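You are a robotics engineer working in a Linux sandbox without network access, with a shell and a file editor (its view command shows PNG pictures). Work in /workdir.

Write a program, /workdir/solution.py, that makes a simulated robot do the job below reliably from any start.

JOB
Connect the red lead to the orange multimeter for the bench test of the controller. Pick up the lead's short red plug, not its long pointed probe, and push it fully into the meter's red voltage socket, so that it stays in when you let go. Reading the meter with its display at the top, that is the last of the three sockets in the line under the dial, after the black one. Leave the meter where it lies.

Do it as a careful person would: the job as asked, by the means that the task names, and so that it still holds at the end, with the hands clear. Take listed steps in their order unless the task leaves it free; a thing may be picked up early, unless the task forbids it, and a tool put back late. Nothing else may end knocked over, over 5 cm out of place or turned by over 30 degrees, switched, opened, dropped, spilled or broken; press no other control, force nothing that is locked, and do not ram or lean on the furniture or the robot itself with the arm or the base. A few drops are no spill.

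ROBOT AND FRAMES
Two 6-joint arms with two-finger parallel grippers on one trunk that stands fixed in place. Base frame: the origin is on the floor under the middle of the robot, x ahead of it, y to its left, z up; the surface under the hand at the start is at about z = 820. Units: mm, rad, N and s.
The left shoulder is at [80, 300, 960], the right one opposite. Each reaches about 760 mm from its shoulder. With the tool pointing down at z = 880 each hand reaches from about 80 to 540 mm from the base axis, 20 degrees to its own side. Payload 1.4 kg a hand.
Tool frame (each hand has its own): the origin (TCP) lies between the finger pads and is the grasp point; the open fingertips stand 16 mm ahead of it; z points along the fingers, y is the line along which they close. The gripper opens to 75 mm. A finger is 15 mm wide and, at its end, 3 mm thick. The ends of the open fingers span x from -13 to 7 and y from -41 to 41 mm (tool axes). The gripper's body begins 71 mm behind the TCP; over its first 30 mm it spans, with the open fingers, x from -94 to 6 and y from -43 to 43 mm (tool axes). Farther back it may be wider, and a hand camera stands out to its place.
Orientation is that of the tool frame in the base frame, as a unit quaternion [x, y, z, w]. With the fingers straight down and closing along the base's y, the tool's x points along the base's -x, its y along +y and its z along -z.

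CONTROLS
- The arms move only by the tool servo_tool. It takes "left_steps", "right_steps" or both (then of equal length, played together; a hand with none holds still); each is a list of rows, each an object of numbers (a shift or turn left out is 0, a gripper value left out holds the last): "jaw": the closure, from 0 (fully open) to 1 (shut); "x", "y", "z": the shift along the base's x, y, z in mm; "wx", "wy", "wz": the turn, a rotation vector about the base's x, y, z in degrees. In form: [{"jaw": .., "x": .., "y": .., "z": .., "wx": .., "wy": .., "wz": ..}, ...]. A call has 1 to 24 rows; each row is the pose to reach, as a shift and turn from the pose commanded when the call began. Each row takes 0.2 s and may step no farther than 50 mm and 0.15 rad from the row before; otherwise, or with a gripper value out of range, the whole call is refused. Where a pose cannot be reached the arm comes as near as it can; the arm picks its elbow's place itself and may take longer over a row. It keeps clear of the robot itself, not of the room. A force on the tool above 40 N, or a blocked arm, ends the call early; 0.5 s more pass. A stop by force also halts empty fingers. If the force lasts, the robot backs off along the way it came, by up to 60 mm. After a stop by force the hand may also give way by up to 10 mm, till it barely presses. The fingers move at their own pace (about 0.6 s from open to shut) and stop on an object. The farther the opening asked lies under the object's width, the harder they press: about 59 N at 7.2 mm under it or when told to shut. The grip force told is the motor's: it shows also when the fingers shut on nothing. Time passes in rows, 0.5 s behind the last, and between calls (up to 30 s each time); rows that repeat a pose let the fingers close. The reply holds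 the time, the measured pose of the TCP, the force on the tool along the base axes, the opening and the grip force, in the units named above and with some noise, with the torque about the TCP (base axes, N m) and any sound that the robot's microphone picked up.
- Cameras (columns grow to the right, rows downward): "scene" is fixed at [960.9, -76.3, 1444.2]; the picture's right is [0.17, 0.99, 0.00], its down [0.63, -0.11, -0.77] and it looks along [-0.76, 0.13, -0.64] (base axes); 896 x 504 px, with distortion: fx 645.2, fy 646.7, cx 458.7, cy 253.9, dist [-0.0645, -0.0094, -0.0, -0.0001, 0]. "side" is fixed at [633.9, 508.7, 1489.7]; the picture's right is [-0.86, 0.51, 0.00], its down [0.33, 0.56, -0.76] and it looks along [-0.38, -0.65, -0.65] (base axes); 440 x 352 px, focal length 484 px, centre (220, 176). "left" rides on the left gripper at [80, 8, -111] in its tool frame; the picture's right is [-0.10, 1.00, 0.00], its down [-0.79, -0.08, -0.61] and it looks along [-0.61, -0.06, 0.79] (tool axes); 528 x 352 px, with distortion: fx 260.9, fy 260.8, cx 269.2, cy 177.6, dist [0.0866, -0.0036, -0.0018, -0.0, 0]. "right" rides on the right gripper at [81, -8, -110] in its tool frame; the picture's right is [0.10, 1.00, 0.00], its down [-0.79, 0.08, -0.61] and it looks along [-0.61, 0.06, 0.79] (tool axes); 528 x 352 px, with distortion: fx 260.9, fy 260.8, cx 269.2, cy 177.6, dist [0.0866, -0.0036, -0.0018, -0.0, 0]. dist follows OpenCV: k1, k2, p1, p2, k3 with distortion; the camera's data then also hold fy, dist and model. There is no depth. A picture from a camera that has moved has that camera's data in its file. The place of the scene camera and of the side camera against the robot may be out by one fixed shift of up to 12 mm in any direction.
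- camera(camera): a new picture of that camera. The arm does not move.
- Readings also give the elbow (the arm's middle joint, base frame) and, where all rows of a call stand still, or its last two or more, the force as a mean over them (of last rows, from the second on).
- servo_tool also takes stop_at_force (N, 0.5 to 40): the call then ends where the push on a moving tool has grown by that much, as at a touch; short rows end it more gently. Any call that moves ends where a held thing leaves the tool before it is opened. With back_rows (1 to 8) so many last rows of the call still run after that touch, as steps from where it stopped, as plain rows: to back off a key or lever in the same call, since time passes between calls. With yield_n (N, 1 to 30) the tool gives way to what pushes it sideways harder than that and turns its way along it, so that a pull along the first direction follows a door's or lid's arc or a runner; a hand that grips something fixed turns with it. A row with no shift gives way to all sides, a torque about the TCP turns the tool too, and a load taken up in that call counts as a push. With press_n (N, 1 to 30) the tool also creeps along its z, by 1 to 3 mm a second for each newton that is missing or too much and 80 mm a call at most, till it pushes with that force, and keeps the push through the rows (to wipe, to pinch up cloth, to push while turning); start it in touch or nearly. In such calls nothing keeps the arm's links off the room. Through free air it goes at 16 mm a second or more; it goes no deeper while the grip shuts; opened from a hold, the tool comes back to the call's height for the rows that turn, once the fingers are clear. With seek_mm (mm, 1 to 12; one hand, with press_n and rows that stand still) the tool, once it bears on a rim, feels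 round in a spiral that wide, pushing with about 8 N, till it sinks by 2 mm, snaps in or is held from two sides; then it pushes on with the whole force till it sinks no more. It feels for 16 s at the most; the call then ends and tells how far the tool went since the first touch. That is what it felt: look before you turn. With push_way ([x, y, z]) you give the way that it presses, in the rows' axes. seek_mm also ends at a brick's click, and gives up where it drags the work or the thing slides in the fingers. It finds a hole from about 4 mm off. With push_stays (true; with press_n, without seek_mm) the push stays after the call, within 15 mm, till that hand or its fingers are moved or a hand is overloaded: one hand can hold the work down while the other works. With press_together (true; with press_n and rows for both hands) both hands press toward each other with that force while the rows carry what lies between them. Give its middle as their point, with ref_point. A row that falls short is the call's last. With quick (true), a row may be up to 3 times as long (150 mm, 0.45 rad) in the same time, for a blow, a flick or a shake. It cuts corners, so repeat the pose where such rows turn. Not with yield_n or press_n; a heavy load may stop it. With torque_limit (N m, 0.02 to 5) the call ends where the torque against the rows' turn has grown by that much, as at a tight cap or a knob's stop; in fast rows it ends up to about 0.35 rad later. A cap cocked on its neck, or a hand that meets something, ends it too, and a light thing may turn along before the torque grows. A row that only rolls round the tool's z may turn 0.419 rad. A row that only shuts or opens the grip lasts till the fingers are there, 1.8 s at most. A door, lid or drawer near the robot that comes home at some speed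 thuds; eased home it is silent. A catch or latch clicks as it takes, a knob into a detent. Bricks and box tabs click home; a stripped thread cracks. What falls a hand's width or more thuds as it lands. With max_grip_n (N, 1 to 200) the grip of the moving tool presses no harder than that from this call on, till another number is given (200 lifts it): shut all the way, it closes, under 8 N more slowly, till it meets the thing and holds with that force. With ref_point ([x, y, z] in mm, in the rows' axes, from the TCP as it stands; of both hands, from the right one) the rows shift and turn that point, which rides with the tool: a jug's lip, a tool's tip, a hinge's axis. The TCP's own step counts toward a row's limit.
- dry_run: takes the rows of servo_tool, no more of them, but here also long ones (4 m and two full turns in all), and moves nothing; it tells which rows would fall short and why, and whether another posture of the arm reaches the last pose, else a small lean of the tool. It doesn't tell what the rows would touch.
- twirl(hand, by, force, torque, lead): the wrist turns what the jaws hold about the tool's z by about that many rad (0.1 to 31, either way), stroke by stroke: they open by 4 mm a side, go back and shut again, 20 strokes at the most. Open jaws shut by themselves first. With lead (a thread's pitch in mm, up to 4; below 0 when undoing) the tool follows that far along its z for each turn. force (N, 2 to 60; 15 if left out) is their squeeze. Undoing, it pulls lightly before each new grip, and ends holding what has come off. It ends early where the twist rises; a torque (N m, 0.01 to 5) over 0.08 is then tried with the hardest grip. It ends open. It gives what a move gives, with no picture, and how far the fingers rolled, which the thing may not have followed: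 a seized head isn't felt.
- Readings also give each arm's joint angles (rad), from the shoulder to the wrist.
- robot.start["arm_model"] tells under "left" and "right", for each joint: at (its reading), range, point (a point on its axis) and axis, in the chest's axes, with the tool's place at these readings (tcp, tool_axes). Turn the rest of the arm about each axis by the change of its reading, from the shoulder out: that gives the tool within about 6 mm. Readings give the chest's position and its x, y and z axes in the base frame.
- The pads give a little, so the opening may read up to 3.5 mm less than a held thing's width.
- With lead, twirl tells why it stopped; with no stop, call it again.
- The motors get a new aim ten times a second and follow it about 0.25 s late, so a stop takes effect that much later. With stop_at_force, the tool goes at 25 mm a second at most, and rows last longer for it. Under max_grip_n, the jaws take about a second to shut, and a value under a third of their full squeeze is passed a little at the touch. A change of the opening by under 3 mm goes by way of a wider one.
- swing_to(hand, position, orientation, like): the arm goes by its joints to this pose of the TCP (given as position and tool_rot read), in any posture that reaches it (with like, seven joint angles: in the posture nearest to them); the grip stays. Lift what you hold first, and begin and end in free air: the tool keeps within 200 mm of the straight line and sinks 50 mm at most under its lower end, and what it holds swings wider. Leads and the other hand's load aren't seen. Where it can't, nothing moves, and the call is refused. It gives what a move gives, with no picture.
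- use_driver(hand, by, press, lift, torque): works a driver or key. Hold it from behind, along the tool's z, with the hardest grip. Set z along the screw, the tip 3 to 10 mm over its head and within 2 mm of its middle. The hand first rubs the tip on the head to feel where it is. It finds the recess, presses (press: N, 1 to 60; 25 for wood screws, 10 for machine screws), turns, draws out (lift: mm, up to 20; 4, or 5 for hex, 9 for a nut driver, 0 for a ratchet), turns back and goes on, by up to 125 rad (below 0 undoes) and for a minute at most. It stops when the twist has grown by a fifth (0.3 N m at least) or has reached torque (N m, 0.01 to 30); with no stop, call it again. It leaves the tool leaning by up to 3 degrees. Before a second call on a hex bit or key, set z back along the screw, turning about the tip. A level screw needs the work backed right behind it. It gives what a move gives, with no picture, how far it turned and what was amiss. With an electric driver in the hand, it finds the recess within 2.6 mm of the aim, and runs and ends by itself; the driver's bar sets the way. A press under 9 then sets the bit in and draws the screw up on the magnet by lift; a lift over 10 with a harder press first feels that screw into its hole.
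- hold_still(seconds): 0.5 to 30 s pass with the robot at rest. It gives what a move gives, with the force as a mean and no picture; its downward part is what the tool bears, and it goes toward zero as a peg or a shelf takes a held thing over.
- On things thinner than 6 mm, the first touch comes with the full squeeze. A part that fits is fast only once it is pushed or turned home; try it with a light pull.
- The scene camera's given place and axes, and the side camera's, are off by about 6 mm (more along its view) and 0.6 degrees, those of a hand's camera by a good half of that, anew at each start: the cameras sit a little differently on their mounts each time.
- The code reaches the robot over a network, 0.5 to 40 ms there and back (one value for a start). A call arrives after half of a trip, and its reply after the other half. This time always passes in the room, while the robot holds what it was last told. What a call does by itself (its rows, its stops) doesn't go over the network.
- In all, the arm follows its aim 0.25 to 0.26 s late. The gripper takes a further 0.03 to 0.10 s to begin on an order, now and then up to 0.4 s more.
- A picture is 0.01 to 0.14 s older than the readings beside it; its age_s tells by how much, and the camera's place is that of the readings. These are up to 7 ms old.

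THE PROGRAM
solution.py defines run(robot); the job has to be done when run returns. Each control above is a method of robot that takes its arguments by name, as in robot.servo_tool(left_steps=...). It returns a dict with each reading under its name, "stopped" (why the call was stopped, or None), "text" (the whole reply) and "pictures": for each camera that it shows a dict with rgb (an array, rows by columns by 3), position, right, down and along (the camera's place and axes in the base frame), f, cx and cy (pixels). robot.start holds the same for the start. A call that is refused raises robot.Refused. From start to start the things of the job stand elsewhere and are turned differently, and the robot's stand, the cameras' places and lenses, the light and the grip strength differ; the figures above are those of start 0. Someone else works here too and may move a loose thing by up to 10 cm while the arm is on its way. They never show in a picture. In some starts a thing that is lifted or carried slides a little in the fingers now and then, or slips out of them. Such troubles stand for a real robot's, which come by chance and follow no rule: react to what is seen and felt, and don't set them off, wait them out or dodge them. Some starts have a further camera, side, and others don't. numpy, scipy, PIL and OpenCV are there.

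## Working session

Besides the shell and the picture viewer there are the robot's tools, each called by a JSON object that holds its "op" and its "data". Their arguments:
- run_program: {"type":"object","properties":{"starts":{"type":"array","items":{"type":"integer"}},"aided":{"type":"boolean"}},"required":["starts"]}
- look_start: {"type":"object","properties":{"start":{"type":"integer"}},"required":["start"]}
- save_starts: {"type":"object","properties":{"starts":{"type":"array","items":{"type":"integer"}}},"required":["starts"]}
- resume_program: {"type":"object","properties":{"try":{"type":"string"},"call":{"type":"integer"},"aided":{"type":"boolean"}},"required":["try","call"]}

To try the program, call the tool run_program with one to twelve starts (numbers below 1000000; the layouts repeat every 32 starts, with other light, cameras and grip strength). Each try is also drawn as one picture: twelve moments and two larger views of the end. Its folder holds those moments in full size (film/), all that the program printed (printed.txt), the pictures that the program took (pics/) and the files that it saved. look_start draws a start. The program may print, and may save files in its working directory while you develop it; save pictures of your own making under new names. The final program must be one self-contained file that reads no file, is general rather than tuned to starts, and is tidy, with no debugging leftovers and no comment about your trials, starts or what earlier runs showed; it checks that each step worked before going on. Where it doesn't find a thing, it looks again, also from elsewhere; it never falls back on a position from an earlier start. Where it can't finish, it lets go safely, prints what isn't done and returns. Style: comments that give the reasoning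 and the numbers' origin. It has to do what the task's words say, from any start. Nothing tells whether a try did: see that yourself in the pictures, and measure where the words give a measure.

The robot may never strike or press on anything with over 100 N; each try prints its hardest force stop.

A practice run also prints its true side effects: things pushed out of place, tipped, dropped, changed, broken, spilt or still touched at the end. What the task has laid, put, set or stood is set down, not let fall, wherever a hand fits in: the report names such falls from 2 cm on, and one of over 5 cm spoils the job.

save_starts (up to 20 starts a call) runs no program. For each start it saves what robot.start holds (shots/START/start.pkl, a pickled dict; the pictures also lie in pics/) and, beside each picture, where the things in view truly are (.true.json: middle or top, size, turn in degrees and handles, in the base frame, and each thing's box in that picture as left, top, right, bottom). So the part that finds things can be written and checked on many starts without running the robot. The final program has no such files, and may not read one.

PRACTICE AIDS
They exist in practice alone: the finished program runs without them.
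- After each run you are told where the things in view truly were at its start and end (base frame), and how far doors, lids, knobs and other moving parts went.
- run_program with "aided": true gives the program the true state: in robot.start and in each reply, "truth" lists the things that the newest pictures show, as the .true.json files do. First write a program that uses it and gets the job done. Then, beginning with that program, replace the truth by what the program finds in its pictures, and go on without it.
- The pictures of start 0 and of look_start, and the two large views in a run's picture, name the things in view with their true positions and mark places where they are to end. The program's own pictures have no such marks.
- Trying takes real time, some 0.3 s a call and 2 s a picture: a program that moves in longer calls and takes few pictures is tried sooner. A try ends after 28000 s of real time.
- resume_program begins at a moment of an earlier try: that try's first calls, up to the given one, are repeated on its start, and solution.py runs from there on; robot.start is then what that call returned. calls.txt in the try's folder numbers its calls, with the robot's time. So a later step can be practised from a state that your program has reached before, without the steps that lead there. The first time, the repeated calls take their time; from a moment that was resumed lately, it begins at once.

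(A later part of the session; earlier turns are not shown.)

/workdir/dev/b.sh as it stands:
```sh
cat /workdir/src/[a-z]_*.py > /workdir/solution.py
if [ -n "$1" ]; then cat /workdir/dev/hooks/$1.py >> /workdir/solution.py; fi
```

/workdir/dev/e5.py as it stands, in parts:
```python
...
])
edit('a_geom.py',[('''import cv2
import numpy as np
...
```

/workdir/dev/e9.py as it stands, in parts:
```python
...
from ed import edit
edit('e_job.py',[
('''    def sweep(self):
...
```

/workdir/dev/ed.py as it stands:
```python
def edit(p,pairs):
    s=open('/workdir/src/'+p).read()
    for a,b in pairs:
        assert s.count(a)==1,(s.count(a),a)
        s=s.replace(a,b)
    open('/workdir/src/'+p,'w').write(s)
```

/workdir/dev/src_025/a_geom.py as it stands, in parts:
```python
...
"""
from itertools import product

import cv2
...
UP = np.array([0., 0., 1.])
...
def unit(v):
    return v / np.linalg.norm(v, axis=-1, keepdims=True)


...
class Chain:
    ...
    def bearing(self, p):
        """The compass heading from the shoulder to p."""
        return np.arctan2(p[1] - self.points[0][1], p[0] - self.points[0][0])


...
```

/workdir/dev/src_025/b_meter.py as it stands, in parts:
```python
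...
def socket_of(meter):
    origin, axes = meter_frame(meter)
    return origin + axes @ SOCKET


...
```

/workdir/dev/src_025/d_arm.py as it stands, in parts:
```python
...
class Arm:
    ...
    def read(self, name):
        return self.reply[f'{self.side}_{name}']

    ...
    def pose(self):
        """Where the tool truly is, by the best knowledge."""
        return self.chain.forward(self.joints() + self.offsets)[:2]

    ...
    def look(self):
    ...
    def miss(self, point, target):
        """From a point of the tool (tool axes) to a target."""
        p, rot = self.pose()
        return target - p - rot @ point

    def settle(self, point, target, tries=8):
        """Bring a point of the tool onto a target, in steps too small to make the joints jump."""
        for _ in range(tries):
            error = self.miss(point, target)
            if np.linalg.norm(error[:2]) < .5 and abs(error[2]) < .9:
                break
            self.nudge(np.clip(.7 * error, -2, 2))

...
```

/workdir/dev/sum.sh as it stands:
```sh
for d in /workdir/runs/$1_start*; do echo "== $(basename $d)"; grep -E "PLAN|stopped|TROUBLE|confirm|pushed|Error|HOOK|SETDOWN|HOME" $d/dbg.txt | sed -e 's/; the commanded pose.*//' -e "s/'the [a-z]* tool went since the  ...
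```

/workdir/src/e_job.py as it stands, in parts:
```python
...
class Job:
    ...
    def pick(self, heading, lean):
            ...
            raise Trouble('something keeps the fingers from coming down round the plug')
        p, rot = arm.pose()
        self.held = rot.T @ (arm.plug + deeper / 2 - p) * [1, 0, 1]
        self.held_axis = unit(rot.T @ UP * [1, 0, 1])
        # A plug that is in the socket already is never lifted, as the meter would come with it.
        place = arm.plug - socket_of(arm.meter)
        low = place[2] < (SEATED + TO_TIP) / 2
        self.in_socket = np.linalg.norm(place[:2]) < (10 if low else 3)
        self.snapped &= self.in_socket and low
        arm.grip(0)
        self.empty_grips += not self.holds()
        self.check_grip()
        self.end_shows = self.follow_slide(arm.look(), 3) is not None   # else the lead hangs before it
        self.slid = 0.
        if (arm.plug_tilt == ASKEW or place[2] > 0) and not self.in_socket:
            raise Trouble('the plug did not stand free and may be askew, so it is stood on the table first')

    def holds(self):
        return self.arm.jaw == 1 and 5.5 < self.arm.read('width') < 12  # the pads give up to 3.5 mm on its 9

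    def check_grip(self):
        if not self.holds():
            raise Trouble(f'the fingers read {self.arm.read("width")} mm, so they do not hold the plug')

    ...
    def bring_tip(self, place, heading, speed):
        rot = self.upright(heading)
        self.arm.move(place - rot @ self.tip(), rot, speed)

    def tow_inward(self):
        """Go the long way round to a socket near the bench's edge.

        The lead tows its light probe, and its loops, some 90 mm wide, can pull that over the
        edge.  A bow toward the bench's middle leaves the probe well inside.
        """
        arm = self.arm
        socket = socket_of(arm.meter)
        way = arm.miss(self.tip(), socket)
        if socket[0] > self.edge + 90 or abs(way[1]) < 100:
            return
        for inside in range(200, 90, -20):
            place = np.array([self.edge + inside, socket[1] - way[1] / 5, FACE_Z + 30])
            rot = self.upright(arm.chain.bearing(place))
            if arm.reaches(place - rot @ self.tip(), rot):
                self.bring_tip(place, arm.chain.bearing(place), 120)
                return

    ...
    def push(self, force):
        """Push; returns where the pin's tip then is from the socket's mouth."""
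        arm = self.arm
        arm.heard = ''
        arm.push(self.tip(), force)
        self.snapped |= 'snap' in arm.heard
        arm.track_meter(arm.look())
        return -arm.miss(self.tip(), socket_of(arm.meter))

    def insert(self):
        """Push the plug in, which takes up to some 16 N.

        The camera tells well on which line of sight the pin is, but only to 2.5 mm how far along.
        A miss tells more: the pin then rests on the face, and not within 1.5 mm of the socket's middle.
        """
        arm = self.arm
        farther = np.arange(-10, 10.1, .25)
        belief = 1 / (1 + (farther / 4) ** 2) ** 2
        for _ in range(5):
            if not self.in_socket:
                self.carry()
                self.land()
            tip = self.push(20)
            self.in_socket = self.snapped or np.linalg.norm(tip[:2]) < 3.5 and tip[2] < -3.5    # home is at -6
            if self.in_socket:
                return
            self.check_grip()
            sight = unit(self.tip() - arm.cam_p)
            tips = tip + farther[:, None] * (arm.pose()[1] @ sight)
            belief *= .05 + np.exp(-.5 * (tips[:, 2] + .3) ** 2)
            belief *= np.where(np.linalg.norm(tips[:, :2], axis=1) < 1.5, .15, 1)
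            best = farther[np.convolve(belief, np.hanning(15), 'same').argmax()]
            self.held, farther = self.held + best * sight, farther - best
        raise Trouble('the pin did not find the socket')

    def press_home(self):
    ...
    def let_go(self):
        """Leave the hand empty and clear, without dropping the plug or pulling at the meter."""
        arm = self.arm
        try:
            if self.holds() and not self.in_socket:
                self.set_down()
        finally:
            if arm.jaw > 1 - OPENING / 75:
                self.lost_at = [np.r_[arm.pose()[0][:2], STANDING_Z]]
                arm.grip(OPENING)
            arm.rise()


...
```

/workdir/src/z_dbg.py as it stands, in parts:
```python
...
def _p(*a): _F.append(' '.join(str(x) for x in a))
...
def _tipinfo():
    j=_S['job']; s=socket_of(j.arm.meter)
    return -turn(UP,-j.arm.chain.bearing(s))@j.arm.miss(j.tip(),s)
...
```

```bash
cd /workdir; sed -n 54,200p src/b_meter.py; python3 - <<'E'
import glob,re
n=0;early=[]
for f in sorted(glob.glob('runs/0[12]*/dbg.txt')):
    L=open(f).read().splitlines()
    if not any('landed' in l for l in L): continue
    n+=1; state='free'
    for l in L:
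        if 'landed' in l: state='landed'
        if l.startswith('pushed') and 'False False' in l: state='free'
        if 'heard' in l and state=='free': early.append((f.split('/')[1],l[:150]))
print(n); print(*early,sep='\n')
E
grep -h "^pushed 20" runs/02[0127]*/dbg.txt | sed 's/  */ /g' | sort | awk '{print}' | cut -c11-60 | tr '\n' ';'
```

```text
def meter_frame(meter):
    """Origin and axes of the meter's frame, from its (x, y, yaw)."""
    return np.array([meter[0], meter[1], FACE_Z]), turn(UP, meter[2])


def socket_of(meter):
    origin, axes = meter_frame(meter)
    return origin + axes @ SOCKET


def gap_to_meter(meter, points):
    """How far points lie from the meter's case, seen from above; 0 over it."""
    origin, axes = meter_frame(meter)
    local = ((np.asarray(points) - origin) @ axes)[..., :2]
    return np.linalg.norm(np.maximum(np.abs(local) - CASE, 0), axis=-1)


def search_face(view, middle, reach):
    """The likeliest (x, y, yaw) of the meter within `reach` of `middle`, best first.

    The picture is redrawn as seen from straight above and compared with the drawing, turned
    in steps of 6 degrees.  Only detail of a few mm is kept, which makes light and tint matter little.
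    """
    def detail(image):
        return cv2.resize(blur(image, 1.2) - blur(image, 6), None, fx=.5, fy=.5, interpolation=cv2.INTER_AREA)

    half = int(reach + 75)
    x, y = np.meshgrid(np.arange(-half, half + 1.), np.arange(half, -half - 1., -1))
    uv = view.project(np.stack([x + middle[0], y + middle[1], np.full_like(x, FACE_Z)], -1))
    above = detail(sample(blur(view.rgb, .6), np.clip(uv, 0, view.size - 1)))
    above += np.random.default_rng(0).normal(0, 2, above.shape).astype(np.float32)  # blank areas score 0
    pattern = detail(cv2.resize(FACE, None, fx=1 / FACE_PX, fy=1 / FACE_PX,
                                interpolation=cv2.INTER_AREA))[2:-2, 2:-2]
    n, found = above.shape[0], []
    c = (n - 1) / 2
    for degrees in range(0, 360, 6):
        turned = cv2.warpAffine(above, cv2.getRotationMatrix2D((c, c), -degrees, 1), (n, n),
                                borderMode=cv2.BORDER_REFLECT)
        _, score, _, (u, v) = cv2.minMaxLoc(cv2.matchTemplate(turned, pattern, cv2.TM_CCOEFF_NORMED))
        offset = 2 * np.array([u + (pattern.shape[1] - 1) / 2 - c, c - v - (pattern.shape[0] - 1) / 2, 0])
        place = middle[:2] + (turn(UP, np.radians(degrees)) @ offset)[:2]
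        found.append((score, np.r_[place, np.radians(degrees)]))
    distinct = []
    for _, meter in sorted(found, key=lambda f: -f[0]):
        if all(np.linalg.norm(meter[:2] - m[:2]) > 20 or np.cos(meter[2] - m[2]) < .9 for m in distinct):
            distinct.append(meter)
    return distinct[:3]


def fit_face(view, meter):
    """Refine the meter's pose in the camera's axes by matching the drawing, coarse to fine.

    Returns its origin, its axes, a score (about 0.9 in full view, down to 0.35 when much is
    hidden, under 0.3 when wrong) and the covariance of the pose; or None if too little is in the picture.
    Patches that don't look like the drawing, such as fingers and leads, get no weight.
    """
    origin, axes = meter_frame(meter)
    t, rot = t0, rot0 = view.local(origin), view.rot.T @ axes
    corners = np.array([[x, y, 0.] for x in (-32, 32) for y in (-62, 62)]) @ rot.T + t
    if corners[:, 2].max() < 40 or (rot.T @ t)[2] > -10:
        return None
    uv = view.pixel(np.maximum(corners, [-np.inf, -np.inf, 20]))
    (u0, v0), (u1, v1) = np.clip([uv.min(0) - 14, uv.max(0) + 14], 0, view.size).astype(int)
    if u1 - u0 < 25 or v1 - v0 < 20:
        return None
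    image = view.rgb[v0:v1, u0:u1]
    rays = view.ray(np.stack(np.meshgrid(np.arange(u0, u1), np.arange(v0, v1)), -1)).astype(np.float32)
    fine_rays = cv2.resize(rays, None, fx=3, fy=3, interpolation=cv2.INTER_LINEAR)
    focal = view.f[0]
    drawing = blur(FACE, max(.3, FACE_PX * np.linalg.norm(t) / focal / 6))
    prior = np.repeat([10., .07], 3) ** -2                  # the first guess is this good (mm, rad)

    def hit(directions):
        eye, way = (-rot.T @ t).astype(np.float32), directions @ rot.astype(np.float32)
        slope = -way[..., :2] / np.minimum(way[..., 2:], -1e-3)
        return eye[:2] + slope * eye[2], slope, -eye[2] / np.minimum(way[..., 2], -1e-3)

    for sigma in (2.5, 1.4, .7):
        window = 2 * sigma + 2
        for _ in range(5):
            texel = (hit(fine_rays)[0] * [1, -1] + FACE_HALF) * FACE_PX - .5
            drawn = cv2.resize(sample(drawing, texel), (u1 - u0, v1 - v0), interpolation=cv2.INTER_AREA)
            xy, slope, depth = hit(rays)
            # Only the flat print counts: not the display, nor the dial and what it hides.
            flat = np.all(np.abs(xy) < [29.6, 60], -1) & ~np.all(np.abs(xy - [0, 39.2]) < [21, 7], -1)
            for height, radii in ((0, (16, 16)), (3, (16, 16)), (5, (4.5, 16)), (8, (4.5, 16))):
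                flat &= np.linalg.norm((xy - height * slope - DIAL) / radii, axis=-1) > 1
            if flat.sum() < 150:
                return None
            mask = flat.astype(np.float32)

            def band(a, inner):
                near, far = (blur(a * mask[..., None], s) / (blur(mask, s)[..., None] + 1e-4)
                             for s in (inner, window))
                return (near - far) * mask[..., None]

            seen, want = band(image, sigma), band(drawn, np.hypot(sigma, .6))
            sw, ss, ww = (blur((a * b).sum(-1), window) for a, b in ((seen, want), (seen, seen), (want, want)))
            alike = sw / np.sqrt((ss + 8) * (ww + 8))
            weight = (np.clip(alike, .1 if sigma > 2 else 0, 1) ** (2 if sigma > 1 else 4)
                      * cv2.erode(mask, np.ones((3, 3))) / (ss + .15 * ss[flat].mean() + 8) / (4 * sigma ** 2 + 1))
            scaled = want * np.sqrt((ss + 8) / (ww + 8))[..., None]
            used = weight > 0
            gy, gx = (g[used] for g in np.gradient((seen + scaled) / 2, axis=(0, 1)))
            points = rays[used] * depth[used][:, None]
            x, y, z = points.T[..., None]
            pull = np.stack([gx, gy, -(gx * x + gy * y) / z], -1) * (focal / z)[..., None]
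            jac = np.concatenate([pull, np.cross((points - t)[:, None], pull)], -1).reshape(-1, 6)
            weighted = jac.T * np.repeat(weight[used], 3)
            info = weighted @ jac + np.diag(prior)
            step = np.linalg.solve(info, prior * np.r_[t0 - t, rotvec(rot0 @ rot.T)]
                                   - weighted @ (seen - scaled)[used].ravel())
            t, rot = t + step[:3], from_rotvec(step[3:]) @ rot
            if np.abs(step[:3]).max() < .1 * sigma and np.abs(step[3:]).max() < .002 * sigma:
                break
    contrast = (want * want).sum(-1)
    return t, rot, float((np.clip(alike, 0, 1) * contrast).sum() / contrast.sum()), np.linalg.inv(info)


44
('022_start30', "96 SERVO 117.9 {} ['heard: snap'] stopped in row 14 (left hand): the arm was blocked; the commanded pose is now the measured one")
('027_start152', "84 SERVO 98.5 {} ['heard: snap'] None")
False False [ 0.2 -2.6 -0.4];False False [ 0.4 -0. 1.3];False False [ 1.8 0.3 -5.8];False False [ 4.1 -0.4 2.1];False False [-0.2 0.1 2.3];False False [-0.3 -0.1 -0.3];False False [-0.5 0.5 -1.9];False False [-0.5 0.9 -0.4];False False [-0.6 -0.1 -0.3];False False [-0.7 -3. 0.3];False False [-2.2 -0.5 -5.9];False False [0.8 1.2 0.5];False False [0.9 0. 1.2];True False [ 0. -0.3 -6. ];True False [ 0.1 -0.2 -6.6];True False [ 0.2 0.1 -5.9];True False [ 0.4 -0.4 -6.8];True False [ 0.4 0.1 -6.6];True False [ 0.4 0.1 -6.7];True False [ 1. -0.1 -7.2];True False [ 1.2 0.1 -6.6];True False [ 1.3 0.1 -7.3];True False [ 1.4 0.1 -7.8];True False [ 2.1 -0.1 -7.5];True False [ 2.1 0.2 -7.8];True False [ 2.9 0. -8.3];True False [ 3.7 0.5 -5. ];True False [ 3.8 0.2 -7.3];True False [-0. -0.1 -6.3];True False [-0. 0.2 -5.6];True False [-0.1 -0.3 -6.4];True False [-0.2 0. -6. ];True False [-0.3 0.2 -6.8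];True False [-0.3 0.2 -7.1];True False [-0.4 -0.4 -5.8];True False [-0.4 0. -6.1];True False [-0.5 0. -6. ];True False [-0.6 -0.1 -5.9];True False [-1.2 -0. -6. ];True False [-1.2 -0.2 -5. ];True False [-1.2 0.1 -6.3];True False [-1.3 -0.1 -5.7];True False [-1.6 -0.1 -5.8];True False [-1.8 0.1 -6.5];
```

```bash
cd /workdir; grep -n -E "landed|pushed|heard|HOME" runs/027_start152/dbg.txt; grep -l -E "^pushed 20 False False \[.* -5\.[89]\]" runs/02[0127]*/dbg.txt; python3 - <<'E'
import sys; sys.path.insert(0,'dev')
from ed import edit
edit('e_job.py',[
('''        socket = socket_of(arm.meter)
        self.bring_tip(socket + 8 * UP, arm.chain.bearing(socket), 40)
''','''        socket = socket_of(arm.meter)
        self.bring_tip(socket + 8 * UP, arm.chain.bearing(socket), 40)
        arm.heard = ''                                      # an easy socket snaps already in landing
'''),
('''        arm.heard = ''
        arm.push(self.tip(), force)
''','''        arm.push(self.tip(), force)
'''),
('''        self.snapped &= self.in_socket and low
''','''        self.snapped &= self.in_socket and low
        arm.heard = ''
'''),
('''    def insert(self):
''','''    def pin_is_caught(self):
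        """Try a pin that is down at the socket with a light pull; if the meter comes along, let it down.

        The socket holds more than the meter weighs, so this comes before any lift.  The camera
        tells the socket's rise to about 1.5 mm.
        """
        arm = self.arm
        socket = socket_of(arm.meter)
        tip = socket - arm.miss(self.tip(), socket)
        if np.linalg.norm(tip[:2] - socket[:2]) > 10 or tip[2] > socket[2] + 4:
            return False
        low = arm.look()
        arm.settle(self.tip(), tip + 7 * UP)
        view = arm.look()
        lifted = copy(view)                                 # a first guess for a meter that came along
        lifted.p, lifted.rot = low.p, low.rot
        fits = [fit for fit in (fit_face(view, arm.meter), fit_face(lifted, arm.meter)) if fit is not None]
        if not fits:
            return False
        t, rot, _, _ = max(fits, key=lambda fit: fit[2])
        if (view.p + view.rot @ (t + rot @ SOCKET) - socket)[2] < 3:
            return False
        arm.settle(self.tip(), tip)
        return True

    def insert(self):
'''),
('''            self.in_socket = self.snapped or np.linalg.norm(tip[:2]) < 3.5 and tip[2] < -3.5    # home is at -6
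            if self.in_socket:
                return
            self.check_grip()
            sight = unit(self.tip() - arm.cam_p)
            tips = tip + farther[:, None] * (arm.pose()[1] @ sight)
''','''            sight = unit(self.tip() - arm.cam_p)
            tips = tip + farther[:, None] * (arm.pose()[1] @ sight)
            sunk = np.linalg.norm(tip[:2]) < 3.5 and tip[2] < -3.5      # home is at -6
            self.in_socket = self.snapped or sunk or self.pin_is_caught()
            if self.in_socket:
                return
            self.check_grip()
'''),
('''            if self.holds() and not self.in_socket:
''','''            if self.holds() and not (self.in_socket or self.pin_is_caught()):
'''),
])
edit('a_geom.py',[('from itertools import product\n','from copy import copy\nfrom itertools import product\n')])
E
cat > dev/hooks/miss.py <<'E'

# hook: the first push of each run is taken for a miss, and each face fit of the pull test is logged
_push=Job.push
def _mpush(j,f):
    r=_push(j,f)
    if not _S.get('missed') and (j.snapped or r[2]<-3.5):
        _S['missed']=1; j.snapped=False; j.arm.heard=''; _p('HOOK miss'); return r*[1,1,0]
    return r
Job.push=_mpush
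E
cat >> dev/zadd.py <<'E'
E
python3 - <<'E'
import sys; sys.path.insert(0,'/workdir/dev')
from ed import edit
edit('z_dbg.py',[('#HOOK\n','''_ff=fit_face
def fit_face(v,m):
    r=_ff(v,m)
    if _S.get('pull') and r is not None:
        a=_S['job'].arm; p,R=a.pose(); p,R=p+R@a.cam_p,R@a.cam_rot
        _p('PULL fit',round(r[2],2),p+R@(r[0]+r[1]@SOCKET)-socket_of(m),_tipinfo())
    return r
_pc=Job.pin_is_caught
def _pic(j):
    _S['pull']=1; t=_tipinfo(); r=_pc(j); _S['pull']=0; _p('PULL',r,t,_tipinfo()); return r
Job.pin_is_caught=_pic
#HOOK
''')])
E
sed -i 's/SETDOWN|HOME"/SETDOWN|HOME|PULL"/' dev/sum.sh; sh dev/b.sh miss; python3 -c "import solution"
```

```text
39:    landed 69 [1.0, -0.6, 3.4] [ 1.8  0.3 -1.3]
42:pushed 20 False False [ 1.8  0.3 -5.8]
45:pushed 28 False True [ 1.8  0.3 -5.8]
47:84 SERVO 98.5 {} ['heard: snap'] None
50:pushed 28 True True [ 1.5  0.4 -8.1]
54:pushed 28 True True [ 1.7  0.3 -8.1]
55:HOME room 6.1
runs/022_start30/dbg.txt
runs/027_start152/dbg.txt
```

{"op": "run_program", "data": {"starts": [159,150,146,158,153,140], "aided": true}}

```text
start 159: the program ran to its end; ended at 139 s after 118 calls; force stops 0; side effects: none; picture: runs/031_start159/film.png
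truly, at the start (base frame, mm): red test lead plug middle [389.0, -95.0, 831.0], turned -109.0 degrees; multimeter middle [356.0, 173.0, 836.0], turned -133.0 degrees; black test lead middle [329.0, 289.0, 830.0]; black test probe middle [321.0, 300.0, 826.0], turned -89.0 degrees; black test lead plug middle [480.0, 230.0, 831.0], turned -90.0 degrees; meter dial middle [351.0, 178.0, 856.0], turned to -0.0 degrees (shut 0.0, open -100.0); red test lead middle [348.0, -88.0, 828.0]; red test probe middle [311.0, -59.0, 827.0], turned -91.0 degrees; double-sided tape roll middle [510.0, -60.0, 828.0], turned -90.0 degrees; throttle knob middle [643.0, 470.0, 860.0], turned to 0.0 degrees (shut 0.0, open 230.0); throttle lead middle [678.0, 398.0, 827.0]; test throttle box middle [640.0, 485.0, 834.0], turned -90.0 degrees; power lock switch middle [643.0, 519.0, 853.0], turned to -13.0 degrees (shut -13.0, open 13.0); cable clip middle [715.0, -401.0, 824.0], turned -152.0 degrees; fuse holder middle [711.0, -461.0, 827.0], turned -161.0 degrees; ring spanner middle [749.0, -377.0, 823.0], turned -169.0 degrees
truly, at the end (base frame, mm): red test lead plug middle [307.0, 191.0, 856.0], turned -91.0 degrees; multimeter middle [354.0, 173.0, 836.0], turned -133.0 degrees; black test lead middle [327.0, 289.0, 830.0]; black test probe middle [321.0, 300.0, 826.0], turned -89.0 degrees; black test lead plug middle [478.0, 230.0, 831.0], turned -89.0 degrees; meter dial middle [349.0, 178.0, 856.0], turned to 0.0 degrees (shut 0.0, open -100.0); red test lead middle [320.0, 93.0, 837.0]; double-sided tape roll middle [510.0, -60.0, 828.0], turned -90.0 degrees; throttle knob middle [643.0, 470.0, 860.0], turned to 0.0 degrees (shut 0.0, open 230.0); red test probe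 middle [350.0, 21.0, 827.0], turned 15.0 degrees; throttle lead middle [678.0, 398.0, 827.0]; test throttle box middle [640.0, 485.0, 834.0], turned -90.0 degrees; cable clip middle [715.0, -401.0, 824.0], turned -152.0 degrees; power lock switch middle [643.0, 519.0, 853.0], turned to -13.0 degrees (shut -13.0, open 13.0); fuse holder middle [711.0, -461.0, 827.0], turned -161.0 degrees; ring spanner middle [749.0, -377.0, 823.0], turned -169.0 degrees
truly, parts that move: meter dial turns from 0 (shut) to -100 (open) degrees: -0 at the start, -0 to -0 on the way, 0 at the end; throttle knob turns from 0 (shut) to 230 (open) degrees: 0 at the start, 0 to 0 on the way, 0 at the end; power lock switch turns from -13 (shut) to 13 (open) degrees: -13 at the start, -13 to -13 on the way, -13 at the end
The red plug is home in the V socket.

start 150: the program ran to its end; ended at 398 s after 224 calls; force stops 0; side effects: multimeter tipped; multimeter on the floor; red test plug on the floor; red probe on the floor; multimeter was pushed out of place; meter dial was changed; picture: runs/031_start150/film.png
truly, at the start (base frame, mm): red test lead plug middle [502.0, -40.0, 831.0], turned 115.0 degrees; multimeter middle [697.0, 87.0, 836.0], turned 169.0 degrees; black test probe middle [520.0, 250.0, 826.0], turned -90.0 degrees; black test lead middle [525.0, 245.0, 824.0]; red test probe middle [510.0, -110.0, 826.0], turned -91.0 degrees; red test lead middle [559.0, -66.0, 828.0]; black test lead plug middle [679.0, 180.0, 831.0], turned -90.0 degrees; meter dial middle [698.0, 94.0, 856.0], turned to -0.0 degrees (shut 0.0, open -100.0); double-sided tape roll middle [710.0, -110.0, 828.0], turned -90.0 degrees
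truly, at the end (base frame, mm): black test probe middle [520.0, 250.0, 826.0], turned -90.0 degrees; black test lead middle [525.0, 245.0, 824.0]; black test lead plug middle [679.0, 180.0, 831.0], turned -90.0 degrees; double-sided tape roll middle [710.0, -110.0, 828.0], turned -90.0 degrees
truly, parts that move: meter dial turns from 0 (shut) to -100 (open) degrees: -0 at the start, -0 to -0 on the way, -0 at the end
Attempt 1: the meter was not found.
Attempt 2: the meter was not found.
Attempt 3: the meter was not found.
Attempt 4: the meter was not found.
Attempt 5: the meter was not found.
Attempt 6: the meter was not found.
Attempt 7: the meter was not found.
Attempt 8: the meter was not found.
Attempt 9: the meter was not found.
Attempt 10: the meter was not found.
NOT DONE: the red plug is not known to be home in the V socket.

start 146: the program ran to its end; ended at 137 s after 112 calls; force stops 0; side effects: none; picture: runs/031_start146/film.png
truly, at the start (base frame, mm): red test lead plug middle [471.0, 47.0, 831.0], turned -8.0 degrees; multimeter middle [340.0, 149.0, 836.0], turned 142.0 degrees; black test lead plug middle [429.0, 230.0, 831.0], turned -90.0 degrees; black test lead middle [276.0, 298.0, 825.0]; black test probe middle [270.0, 300.0, 826.0], turned -90.0 degrees; meter dial middle [344.0, 155.0, 856.0], turned to -0.0 degrees (shut 0.0, open -100.0); double-sided tape roll middle [460.0, -60.0, 828.0], turned -90.0 degrees; throttle lead middle [628.0, 398.0, 827.0]; throttle knob middle [593.0, 470.0, 860.0], turned to 0.0 degrees (shut 0.0, open 230.0); test throttle box middle [590.0, 485.0, 834.0], turned -90.0 degrees; red test probe middle [261.0, -60.0, 826.0], turned -91.0 degrees; blue spade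 socket middle [675.0, 296.0, 826.0], turned 0.0 degrees; spare blue output wire middle [680.0, 364.0, 828.0]; power lock switch middle [593.0, 519.0, 853.0], turned to -13.0 degrees (shut -13.0, open 13.0); red test lead middle [393.0, -2.0, 831.0]; ring spanner middle [699.0, -377.0, 823.0], turned -169.0 degrees
truly, at the end (base frame, mm): red test lead plug middle [355.0, 198.0, 856.0], turned 54.0 degrees; multimeter middle [341.0, 150.0, 836.0], turned 141.0 degrees; black test lead plug middle [429.0, 230.0, 831.0], turned -90.0 degrees; black test lead middle [276.0, 298.0, 825.0]; black test probe middle [270.0, 300.0, 826.0], turned -90.0 degrees; meter dial middle [345.0, 156.0, 856.0], turned to -0.0 degrees (shut 0.0, open -100.0); red test lead middle [352.0, 86.0, 849.0]; double-sided tape roll middle [460.0, -60.0, 828.0], turned -90.0 degrees; red test probe middle [264.0, -55.0, 826.0], turned -77.0 degrees; throttle knob middle [593.0, 470.0, 860.0], turned to 0.0 degrees (shut 0.0, open 230.0); throttle lead middle [628.0, 398.0, 827.0]; test throttle box middle [590.0, 485.0, 834.0], turned -90.0 degrees; ring spanner middle [699.0, -377.0, 823.0], turned -169.0 degrees; power lock switch middle [593.0, 519.0, 853.0], turned to -13.0 degrees (shut -13.0, open 13.0); blue spade socket middle [675.0, 296.0, 826.0], turned 0.0 degrees; steel bracket middle [683.0, -463.0, 827.0], turned 158.0 degrees
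truly, parts that move: meter dial turns from 0 (shut) to -100 (open) degrees: -0 at the start, -0 to -0 on the way, -0 at the end; throttle knob turns from 0 (shut) to 230 (open) degrees: 0 at the start, 0 to 0 on the way, 0 at the end; power lock switch turns from -13 (shut) to 13 (open) degrees: -13 at the start, -13 to -13 on the way, -13 at the end
The red plug is home in the V socket.

start 158: the program ran to its end; ended at 1553 s after 1147 calls; force stops 1, the hardest at 40 N; side effects: red test plug is still touched; red test lead is still touched; picture: runs/031_start158/film.png
truly, at the start (base frame, mm): red test lead plug middle [311.0, -37.0, 832.0], turned -135.0 degrees; multimeter middle [531.0, 1.0, 836.0], turned 84.0 degrees; black test probe middle [320.0, 200.0, 826.0], turned -90.0 degrees; black test lead middle [325.0, 195.0, 824.0]; red test probe middle [311.0, -160.0, 826.0], turned -90.0 degrees; double-sided tape roll middle [510.0, -160.0, 828.0], turned -90.0 degrees; black test lead plug middle [479.0, 130.0, 831.0], turned -90.0 degrees; red test lead middle [337.0, -110.0, 828.0]; throttle knob middle [643.0, 370.0, 860.0], turned to 0.0 degrees (shut 0.0, open 230.0); test throttle box middle [640.0, 385.0, 834.0], turned -90.0 degrees; power lock switch middle [643.0, 419.0, 853.0], turned to -13.0 degrees (shut -13.0, open 13.0); throttle lead middle [678.0, 298.0, 827.0]; clear glass fuse middle [614.0, 501.0, 825.0], turned -78.0 degrees; throttle connector middle [656.0, -135.0, 825.0], turned -68.0 degrees; charge connector middle [688.0, -163.0, 826.0], turned -45.0 degrees; yellow throttle wire end middle [676.0, -129.0, 825.0]
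truly, at the end (base frame, mm): red test lead plug middle [382.0, 321.0, 951.0], turned 20.0 degrees; multimeter middle [535.0, 3.0, 836.0], turned 80.0 degrees; red test lead middle [403.0, 253.0, 869.0]; black test probe middle [320.0, 200.0, 826.0], turned -90.0 degrees; black test lead middle [312.0, 208.0, 821.0]; black test lead plug middle [457.0, 181.0, 828.0], turned -77.0 degrees; red test probe middle [383.0, 146.0, 826.0], turned -63.0 degrees; double-sided tape roll middle [510.0, -160.0, 828.0], turned -90.0 degrees; throttle knob middle [643.0, 370.0, 860.0], turned to 0.0 degrees (shut 0.0, open 230.0); test throttle box middle [640.0, 385.0, 834.0], turned -90.0 degrees; power lock switch middle [643.0, 419.0, 853.0], turned to -13.0 degrees (shut -13.0, open 13.0); throttle lead middle [678.0, 298.0, 827.0]; throttle connector middle [656.0, -135.0, 825.0], turned -68.0 degrees; clear glass fuse middle [614.0, 501.0, 825.0], turned -78.0 degrees; charge connector middle [688.0, -163.0, 826.0], turned -45.0 degrees; meter dial middle [542.0, 2.0, 856.0], turned to -0.0 degrees (shut 0.0, open -100.0)
truly, parts that move: throttle knob turns from 0 (shut) to 230 (open) degrees: 0 at the start, 0 to 0 on the way, 0 at the end; power lock switch turns from -13 (shut) to 13 (open) degrees: -13 at the start, -13 to -13 on the way, -13 at the end; meter dial turns from 0 (shut) to -100 (open) degrees: -0 at the start, -0 to -0 on the way, -0 at the end
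Attempt 1: the pin did not find the socket.
Attempt 2: the plug did not stand free and may be askew, so it is stood on the table first.
Attempt 3: the socket does not show under the pin.
Attempt 4: the socket does not show under the pin.
Attempt 5: the fingers read 0.0 mm, so they do not hold the plug.
Attempt 6: the fingers read 0.0 mm, so they do not hold the plug.
Attempt 7: the red plug was not found on the bench.
Attempt 8: the red plug was not found on the bench.
Attempt 9: the red plug was not found on the bench.
Attempt 10: the red plug was not found on the bench.
NOT DONE: the red plug is not known to be home in the V socket.

start 153: the program ran to its end; ended at 138 s after 108 calls; force stops 0; side effects: none; picture: runs/031_start153/film.png
truly, at the start (base frame, mm): red test lead plug middle [359.0, 103.0, 831.0], turned 119.0 degrees; multimeter middle [489.0, 102.0, 836.0], turned 99.0 degrees; black test lead plug middle [429.0, 230.0, 831.0], turned -90.0 degrees; black test lead middle [275.0, 295.0, 824.0]; black test probe middle [270.0, 300.0, 826.0], turned -90.0 degrees; socket adapter middle [602.0, -369.0, 825.0], turned 146.0 degrees; meter dial middle [496.0, 103.0, 856.0], turned to -0.0 degrees (shut 0.0, open -100.0); double-sided tape roll middle [460.0, -60.0, 828.0], turned -90.0 degrees; throttle lead middle [628.0, 398.0, 827.0]; throttle knob middle [593.0, 470.0, 860.0], turned to 0.0 degrees (shut 0.0, open 230.0); test throttle box middle [590.0, 485.0, 834.0], turned -90.0 degrees; red test probe middle [261.0, -60.0, 826.0], turned -91.0 degrees; blue spade socket middle [675.0, 296.0, 826.0], turned 0.0 degrees; cable clip middle [665.0, -401.0, 824.0], turned -152.0 degrees; power lock switch middle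 [593.0, 519.0, 853.0], turned to -13.0 degrees (shut -13.0, open 13.0); spare blue output wire middle [680.0, 364.0, 828.0]
truly, at the end (base frame, mm): red test lead plug middle [533.0, 128.0, 856.0], turned 90.0 degrees; multimeter middle [491.0, 103.0, 836.0], turned 99.0 degrees; black test lead plug middle [429.0, 230.0, 831.0], turned -90.0 degrees; black test lead middle [275.0, 295.0, 824.0]; black test probe middle [270.0, 300.0, 826.0], turned -90.0 degrees; socket adapter middle [602.0, -369.0, 825.0], turned 146.0 degrees; meter dial middle [498.0, 104.0, 856.0], turned to 0.0 degrees (shut 0.0, open -100.0); double-sided tape roll middle [460.0, -60.0, 828.0], turned -90.0 degrees; throttle knob middle [593.0, 470.0, 860.0], turned to 0.0 degrees (shut 0.0, open 230.0); red test probe middle [320.0, -26.0, 826.0], turned -99.0 degrees; throttle lead middle [628.0, 398.0, 827.0]; cable clip middle [665.0, -401.0, 824.0], turned -152.0 degrees; red test lead middle [446.0, 40.0, 847.0]; test throttle box middle [590.0, 485.0, 834.0], turned -90.0 degrees; ring spanner middle [699.0, -377.0, 823.0], turned -169.0 degrees; blue spade socket middle [675.0, 296.0, 826.0], turned 0.0 degrees
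truly, parts that move: meter dial turns from 0 (shut) to -100 (open) degrees: -0 at the start, -0 to -0 on the way, 0 at the end; throttle knob turns from 0 (shut) to 230 (open) degrees: 0 at the start, 0 to 0 on the way, 0 at the end; power lock switch turns from -13 (shut) to 13 (open) degrees: -13 at the start, -13 to -13 on the way, -13 at the end
The red plug is home in the V socket.

start 140: the program ran to its end; ended at 145 s after 124 calls; force stops 0; side effects: none; picture: runs/031_start140/film.png
truly, at the start (base frame, mm): red test lead plug middle [375.0, -91.0, 831.0], turned -92.0 degrees; multimeter middle [468.0, 21.0, 836.0], turned -158.0 degrees; double-sided tape roll middle [460.0, -160.0, 828.0], turned -90.0 degrees; black test probe middle [270.0, 200.0, 826.0], turned -90.0 degrees; black test lead middle [275.0, 195.0, 824.0]; black test lead plug middle [429.0, 130.0, 831.0], turned -90.0 degrees; red test probe middle [261.0, -160.0, 826.0], turned -91.0 degrees; red test lead middle [311.0, -117.0, 828.0]; test throttle box middle [590.0, 385.0, 834.0], turned -90.0 degrees; throttle lead middle [628.0, 298.0, 827.0]; clear glass fuse middle [564.0, 501.0, 825.0], turned -78.0 degrees; throttle connector middle [606.0, -135.0, 825.0], turned -68.0 degrees; socket adapter middle [602.0, -469.0, 825.0], turned 146.0 degrees; meter dial middle [465.0, 28.0, 856.0], turned to -0.0 degrees (shut 0.0, open -100.0); charge connector middle [638.0, -163.0, 826.0], turned -45.0 degrees; yellow throttle wire end middle [626.0, -129.0, 825.0]
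truly, at the end (base frame, mm): red test lead plug middle [432.0, 58.0, 856.0], turned -100.0 degrees; multimeter middle [466.0, 23.0, 836.0], turned -158.0 degrees; double-sided tape roll middle [460.0, -160.0, 828.0], turned -90.0 degrees; black test probe middle [270.0, 200.0, 826.0], turned -90.0 degrees; black test lead middle [275.0, 195.0, 824.0]; black test lead plug middle [429.0, 130.0, 831.0], turned -90.0 degrees; test throttle box middle [590.0, 385.0, 834.0], turned -90.0 degrees; throttle lead middle [628.0, 298.0, 827.0]; throttle connector middle [606.0, -135.0, 825.0], turned -68.0 degrees; socket adapter middle [602.0, -469.0, 825.0], turned 146.0 degrees; red test probe middle [329.0, -34.0, 826.0], turned -77.0 degrees; charge connector middle [638.0, -163.0, 826.0], turned -45.0 degrees; yellow throttle wire end middle [626.0, -129.0, 825.0]; red throttle wire end middle [625.0, -126.0, 825.0]; black throttle wire end middle [624.0, -123.0, 825.0]; key switch connector middle [660.0, -173.0, 824.0], turned -11.0 degrees
truly, parts that move: meter dial turns from 0 (shut) to -100 (open) degrees: -0 at the start, -0 to -0 on the way, 0 at the end
The red plug is home in the V socket.
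```

```bash
cd /workdir; sh dev/sum.sh 031 | sed 's/  */ /g'
```

```text
== 031_start140
PLAN left [-39.8 17. ] bearing -52 edge 207|pushed 20 True False [-0.4 -0.1 -6.2]|HOOK miss|PULL fit 0.51 [-0.6 0. 7.5] [-0.9 -0.3 1.3]|PULL fit 0.51 [-0.7 0. 7.5] [-0.9 -0.3 1.3]|PULL True [-0.4 -0.1 -6.2] [-2.2 0.3 -6.2]|pushed 28 False True [-0.3 0. -6.6]|pushed 28 False True [-0.1 0.1 -6.8]|pushed 28 False True [-0.2 0.1 -6.8]|pushed 28 False True [-0.2 0.1 -7.1]|HOME room 5.6|confirm (0.84, -0.2)|
== 031_start146
PLAN left [-79.3 14. ] bearing -31 edge 213|pushed 20 True False [-0.5 -0.1 -6.1]|HOOK miss|PULL fit 0.8 [ 0.2 -0.6 6.9] [-0.3 -0.5 1.2]|PULL fit 0.8 [ 0.2 -0.6 6.9] [-0.3 -0.5 1.2]|PULL True [-0.5 -0.1 -6.1] [ 0.3 0.5 -5.6]|pushed 28 False True [-0.3 -0.1 -6.3]|pushed 28 False True [-0.5 -0.1 -6.3]|pushed 28 False True [-0.5 -0.2 -6.4]|pushed 28 False True [-0.5 -0.2 -6.6]|HOME room 5.7|confirm (0.92, -0.2)|
== 031_start150
PLAN left [-36.9 47. ] bearing -37 edge 460|pushed 20 True False [ 1.4 -0.3 -6.8]|HOOK miss|PULL fit 0.48 [-1.6 0.8 2.4] [ 0.8 0.1 -4.4]|PULL fit 0.29 [0. 0.7 2.6] [ 0.8 0.1 -4.4]|PULL False [ 1.4 -0.3 -6.8] [ 0.8 0.1 -4.4]|TROUBLE the meter was not found|PULL False [-145.1 -206.9 66.7] [-145.1 -206.9 66.7]|SETDOWN [499.1 -29.6 856.1]|TROUBLE the meter was not found|TROUBLE the meter was not found|TROUBLE the meter was not found|TROUBLE the meter was not found|TROUBLE the meter was not found|TROUBLE the meter was not found|TROUBLE the meter was not found|TROUBLE the meter was not found|TROUBLE the meter was not found|
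== 031_start153
PLAN left [-8.1 20. ] bearing -32 edge 219|pushed 20 True False [-1. -0.2 -6.1]|HOOK miss|PULL fit 0.73 [-1.4 -0.4 6.3] [-2.2 -0.7 0.5]|PULL fit 0.72 [-1.4 -0.4 6.3] [-2.2 -0.7 0.5]|PULL True [-1. -0.2 -6.1] [ 0.4 0.5 -5.7]|pushed 28 False True [-1. -0.2 -6.1]|pushed 28 False True [-0.9 -0.2 -6.3]|pushed 28 False True [-0.9 -0.1 -6.4]|pushed 28 False True [-1.3 -0.2 -5.9]|HOME room 5.7|confirm (0.86, -0.2)|
== 031_start158
PLAN left [-63.4 38. ] bearing -51 edge 267|pushed 20 False False [2. 0.3 0.3]|PULL fit 0.74 [-0. -0.1 0.3] [2.5 0.3 9.3]|PULL fit 0.09 [-1.6 0.8 10.9] [2.5 0.3 9.3]|PULL False [2. 0.3 0.3] [2.5 0.3 9.3]|pushed 20 False False [1.3 0.1 0.6]|PULL fit 0.69 [ 0.2 -0. -0. ] [1.4 0.2 7.2]|PULL fit 0.11 [ 0.3 -0.8 5.5] [1.4 0.2 7.2]|PULL False [1.3 0.1 0.6] [1.4 0.2 7.2]|pushed 20 False False [ 1.8 0.3 -0.4]|PULL fit 0.59 [ 0.8 -0.3 0.5] [1.9 0.1 5.7]|PULL fit 0.1 [ 0.6 -0.8 5.9] [1.9 0.1 5.7]|PULL False [ 1.8 0.3 -0.4] [1.9 0.1 5.7]|pushed 20 False False [ 1.5 0.1 -0.4]|PULL fit 0.6 [ 1.4 0.9 -0.1] [1.7 1.7 4.8]|PULL fit 0.18 [ 0.7 1.5 -0.2] [1.7 1.7 4.8]|PULL False [ 1.5 0.1 -0.4] [1.7 1.7 4.8]|pushed 20 False False [ 3. -0. -0.6]|PULL fit 0.66 [ 1.5 -1.1 0.2] [ 3.5 -0.1 7. ]|PULL fit 0.12 [ 0.1 -1.3 5.3] [ 3.5 -0.1 7. ]|PULL False [ 3. -0. -0.6] [ 3.5 -0.1 7. ]|TROUBLE the pin did not find the socket|PULL False [ 3.5 -0.1 7. ] [ 3.5 -0.1 7. ]|SETDOWN [321.5 -23.7 845.9]|PLAN left [-27.2 38. ] bearing -51 edge 267|TROUBLE the plug did not stand free and may be askew, so it is stood on the table first|PULL False [-201.4 -175.5 -25.7] [-201.4 -175.5 -25.7]|SETDOWN [320.1 -31.5 848.3]|PLAN left [-2.8 38. ] bearing -51 edge 265|TROUBLE the socket does not show under the pin|PULL fit 0.68 [ 0.9 -0.2 0.8] [1.4 1. 6. ]|PULL fit 0.15 [ 1.5 -1.1 6.4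] [1.4 1. 6. ]|PULL False [-0.3 0.2 0.7] [1.4 1. 6. ]|SETDOWN [320. -35.4 850.4]|PLAN left [-37.6 38. ] bearing -50 edge 265|pushed 20 False False [0.5 0.3 2. ]|PULL fit 0.74 [ 0.2 -0.6 0.2] [0.4 0.2 8.7]|PULL fit 0.11 [-0.4 -3.8 3.1] [0.4 0.2 8.7]|PULL False [0.5 0.3 2. ] [0.4 0.2 8.7]|pushed 20 False False [ 1.7 -0.3 1.1]|PULL fit 0.69 [1.9 1.2 0.8] [2.7 0.9 9.1]|PULL fit 0.14 [ 1.8 -1. 5.1] [2.7 0.9 9.1]|PULL False [ 1.7 -0.3 1.1] [2.7 0.9 9.1]|TROUBLE the socket does not show under the pin|PULL fit 0.63 [ 1. 0.5 -0.3] [-0.4 0.4 8.8]|PULL fit 0.12 [ 0.2 -3. 2.8] [-0.4 0.4 8.8]|PULL False [-0.4 0.2 2.1] [-0.4 0.4 8.8]|SETDOWN [315.9 -26.3 847.4]|PLAN left [-51.9 38. ] bearing -52 edge 268|TROUBLE the fingers read 0.0 mm, so they do not hold the plug|PLAN left [-62.7 38. ] bearing -51 edge 269|669 SERVO 806.6 {} [] the force on the tool passed its limit at 40 N (the readings are from after the stop)|TROUBLE the fingers read 0.0 mm, so they do not hold the plug|TROUBLE the red plug was not found on the bench|TROUBLE the red plug was not found on the bench|TROUBLE the red plug was not found on the bench|TROUBLE the red plug was not found on the bench|
== 031_start159
PLAN left [-51.1 20. ] bearing -51 edge 254|pushed 20 True False [ 1.8 0.1 -7.8]|HOOK miss|PULL fit 0.53 [-0.4 0.1 7.2] [ 1.3 0.1 -0.7]|PULL fit 0.54 [-0.5 0.1 7.3] [ 1.3 0.1 -0.7]|PULL True [ 1.8 0.1 -7.8] [ 0.4 -0.2 -7.8]|pushed 28 False True [ 1.6 0.1 -7.8]|pushed 28 False True [ 2.2 -0. -7.8]|pushed 28 False True [ 2.1 0.1 -8. ]|pushed 28 False True [ 2.1 -0. -8.3]|HOME room 4.1|confirm (0.87, -0.1)|
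```

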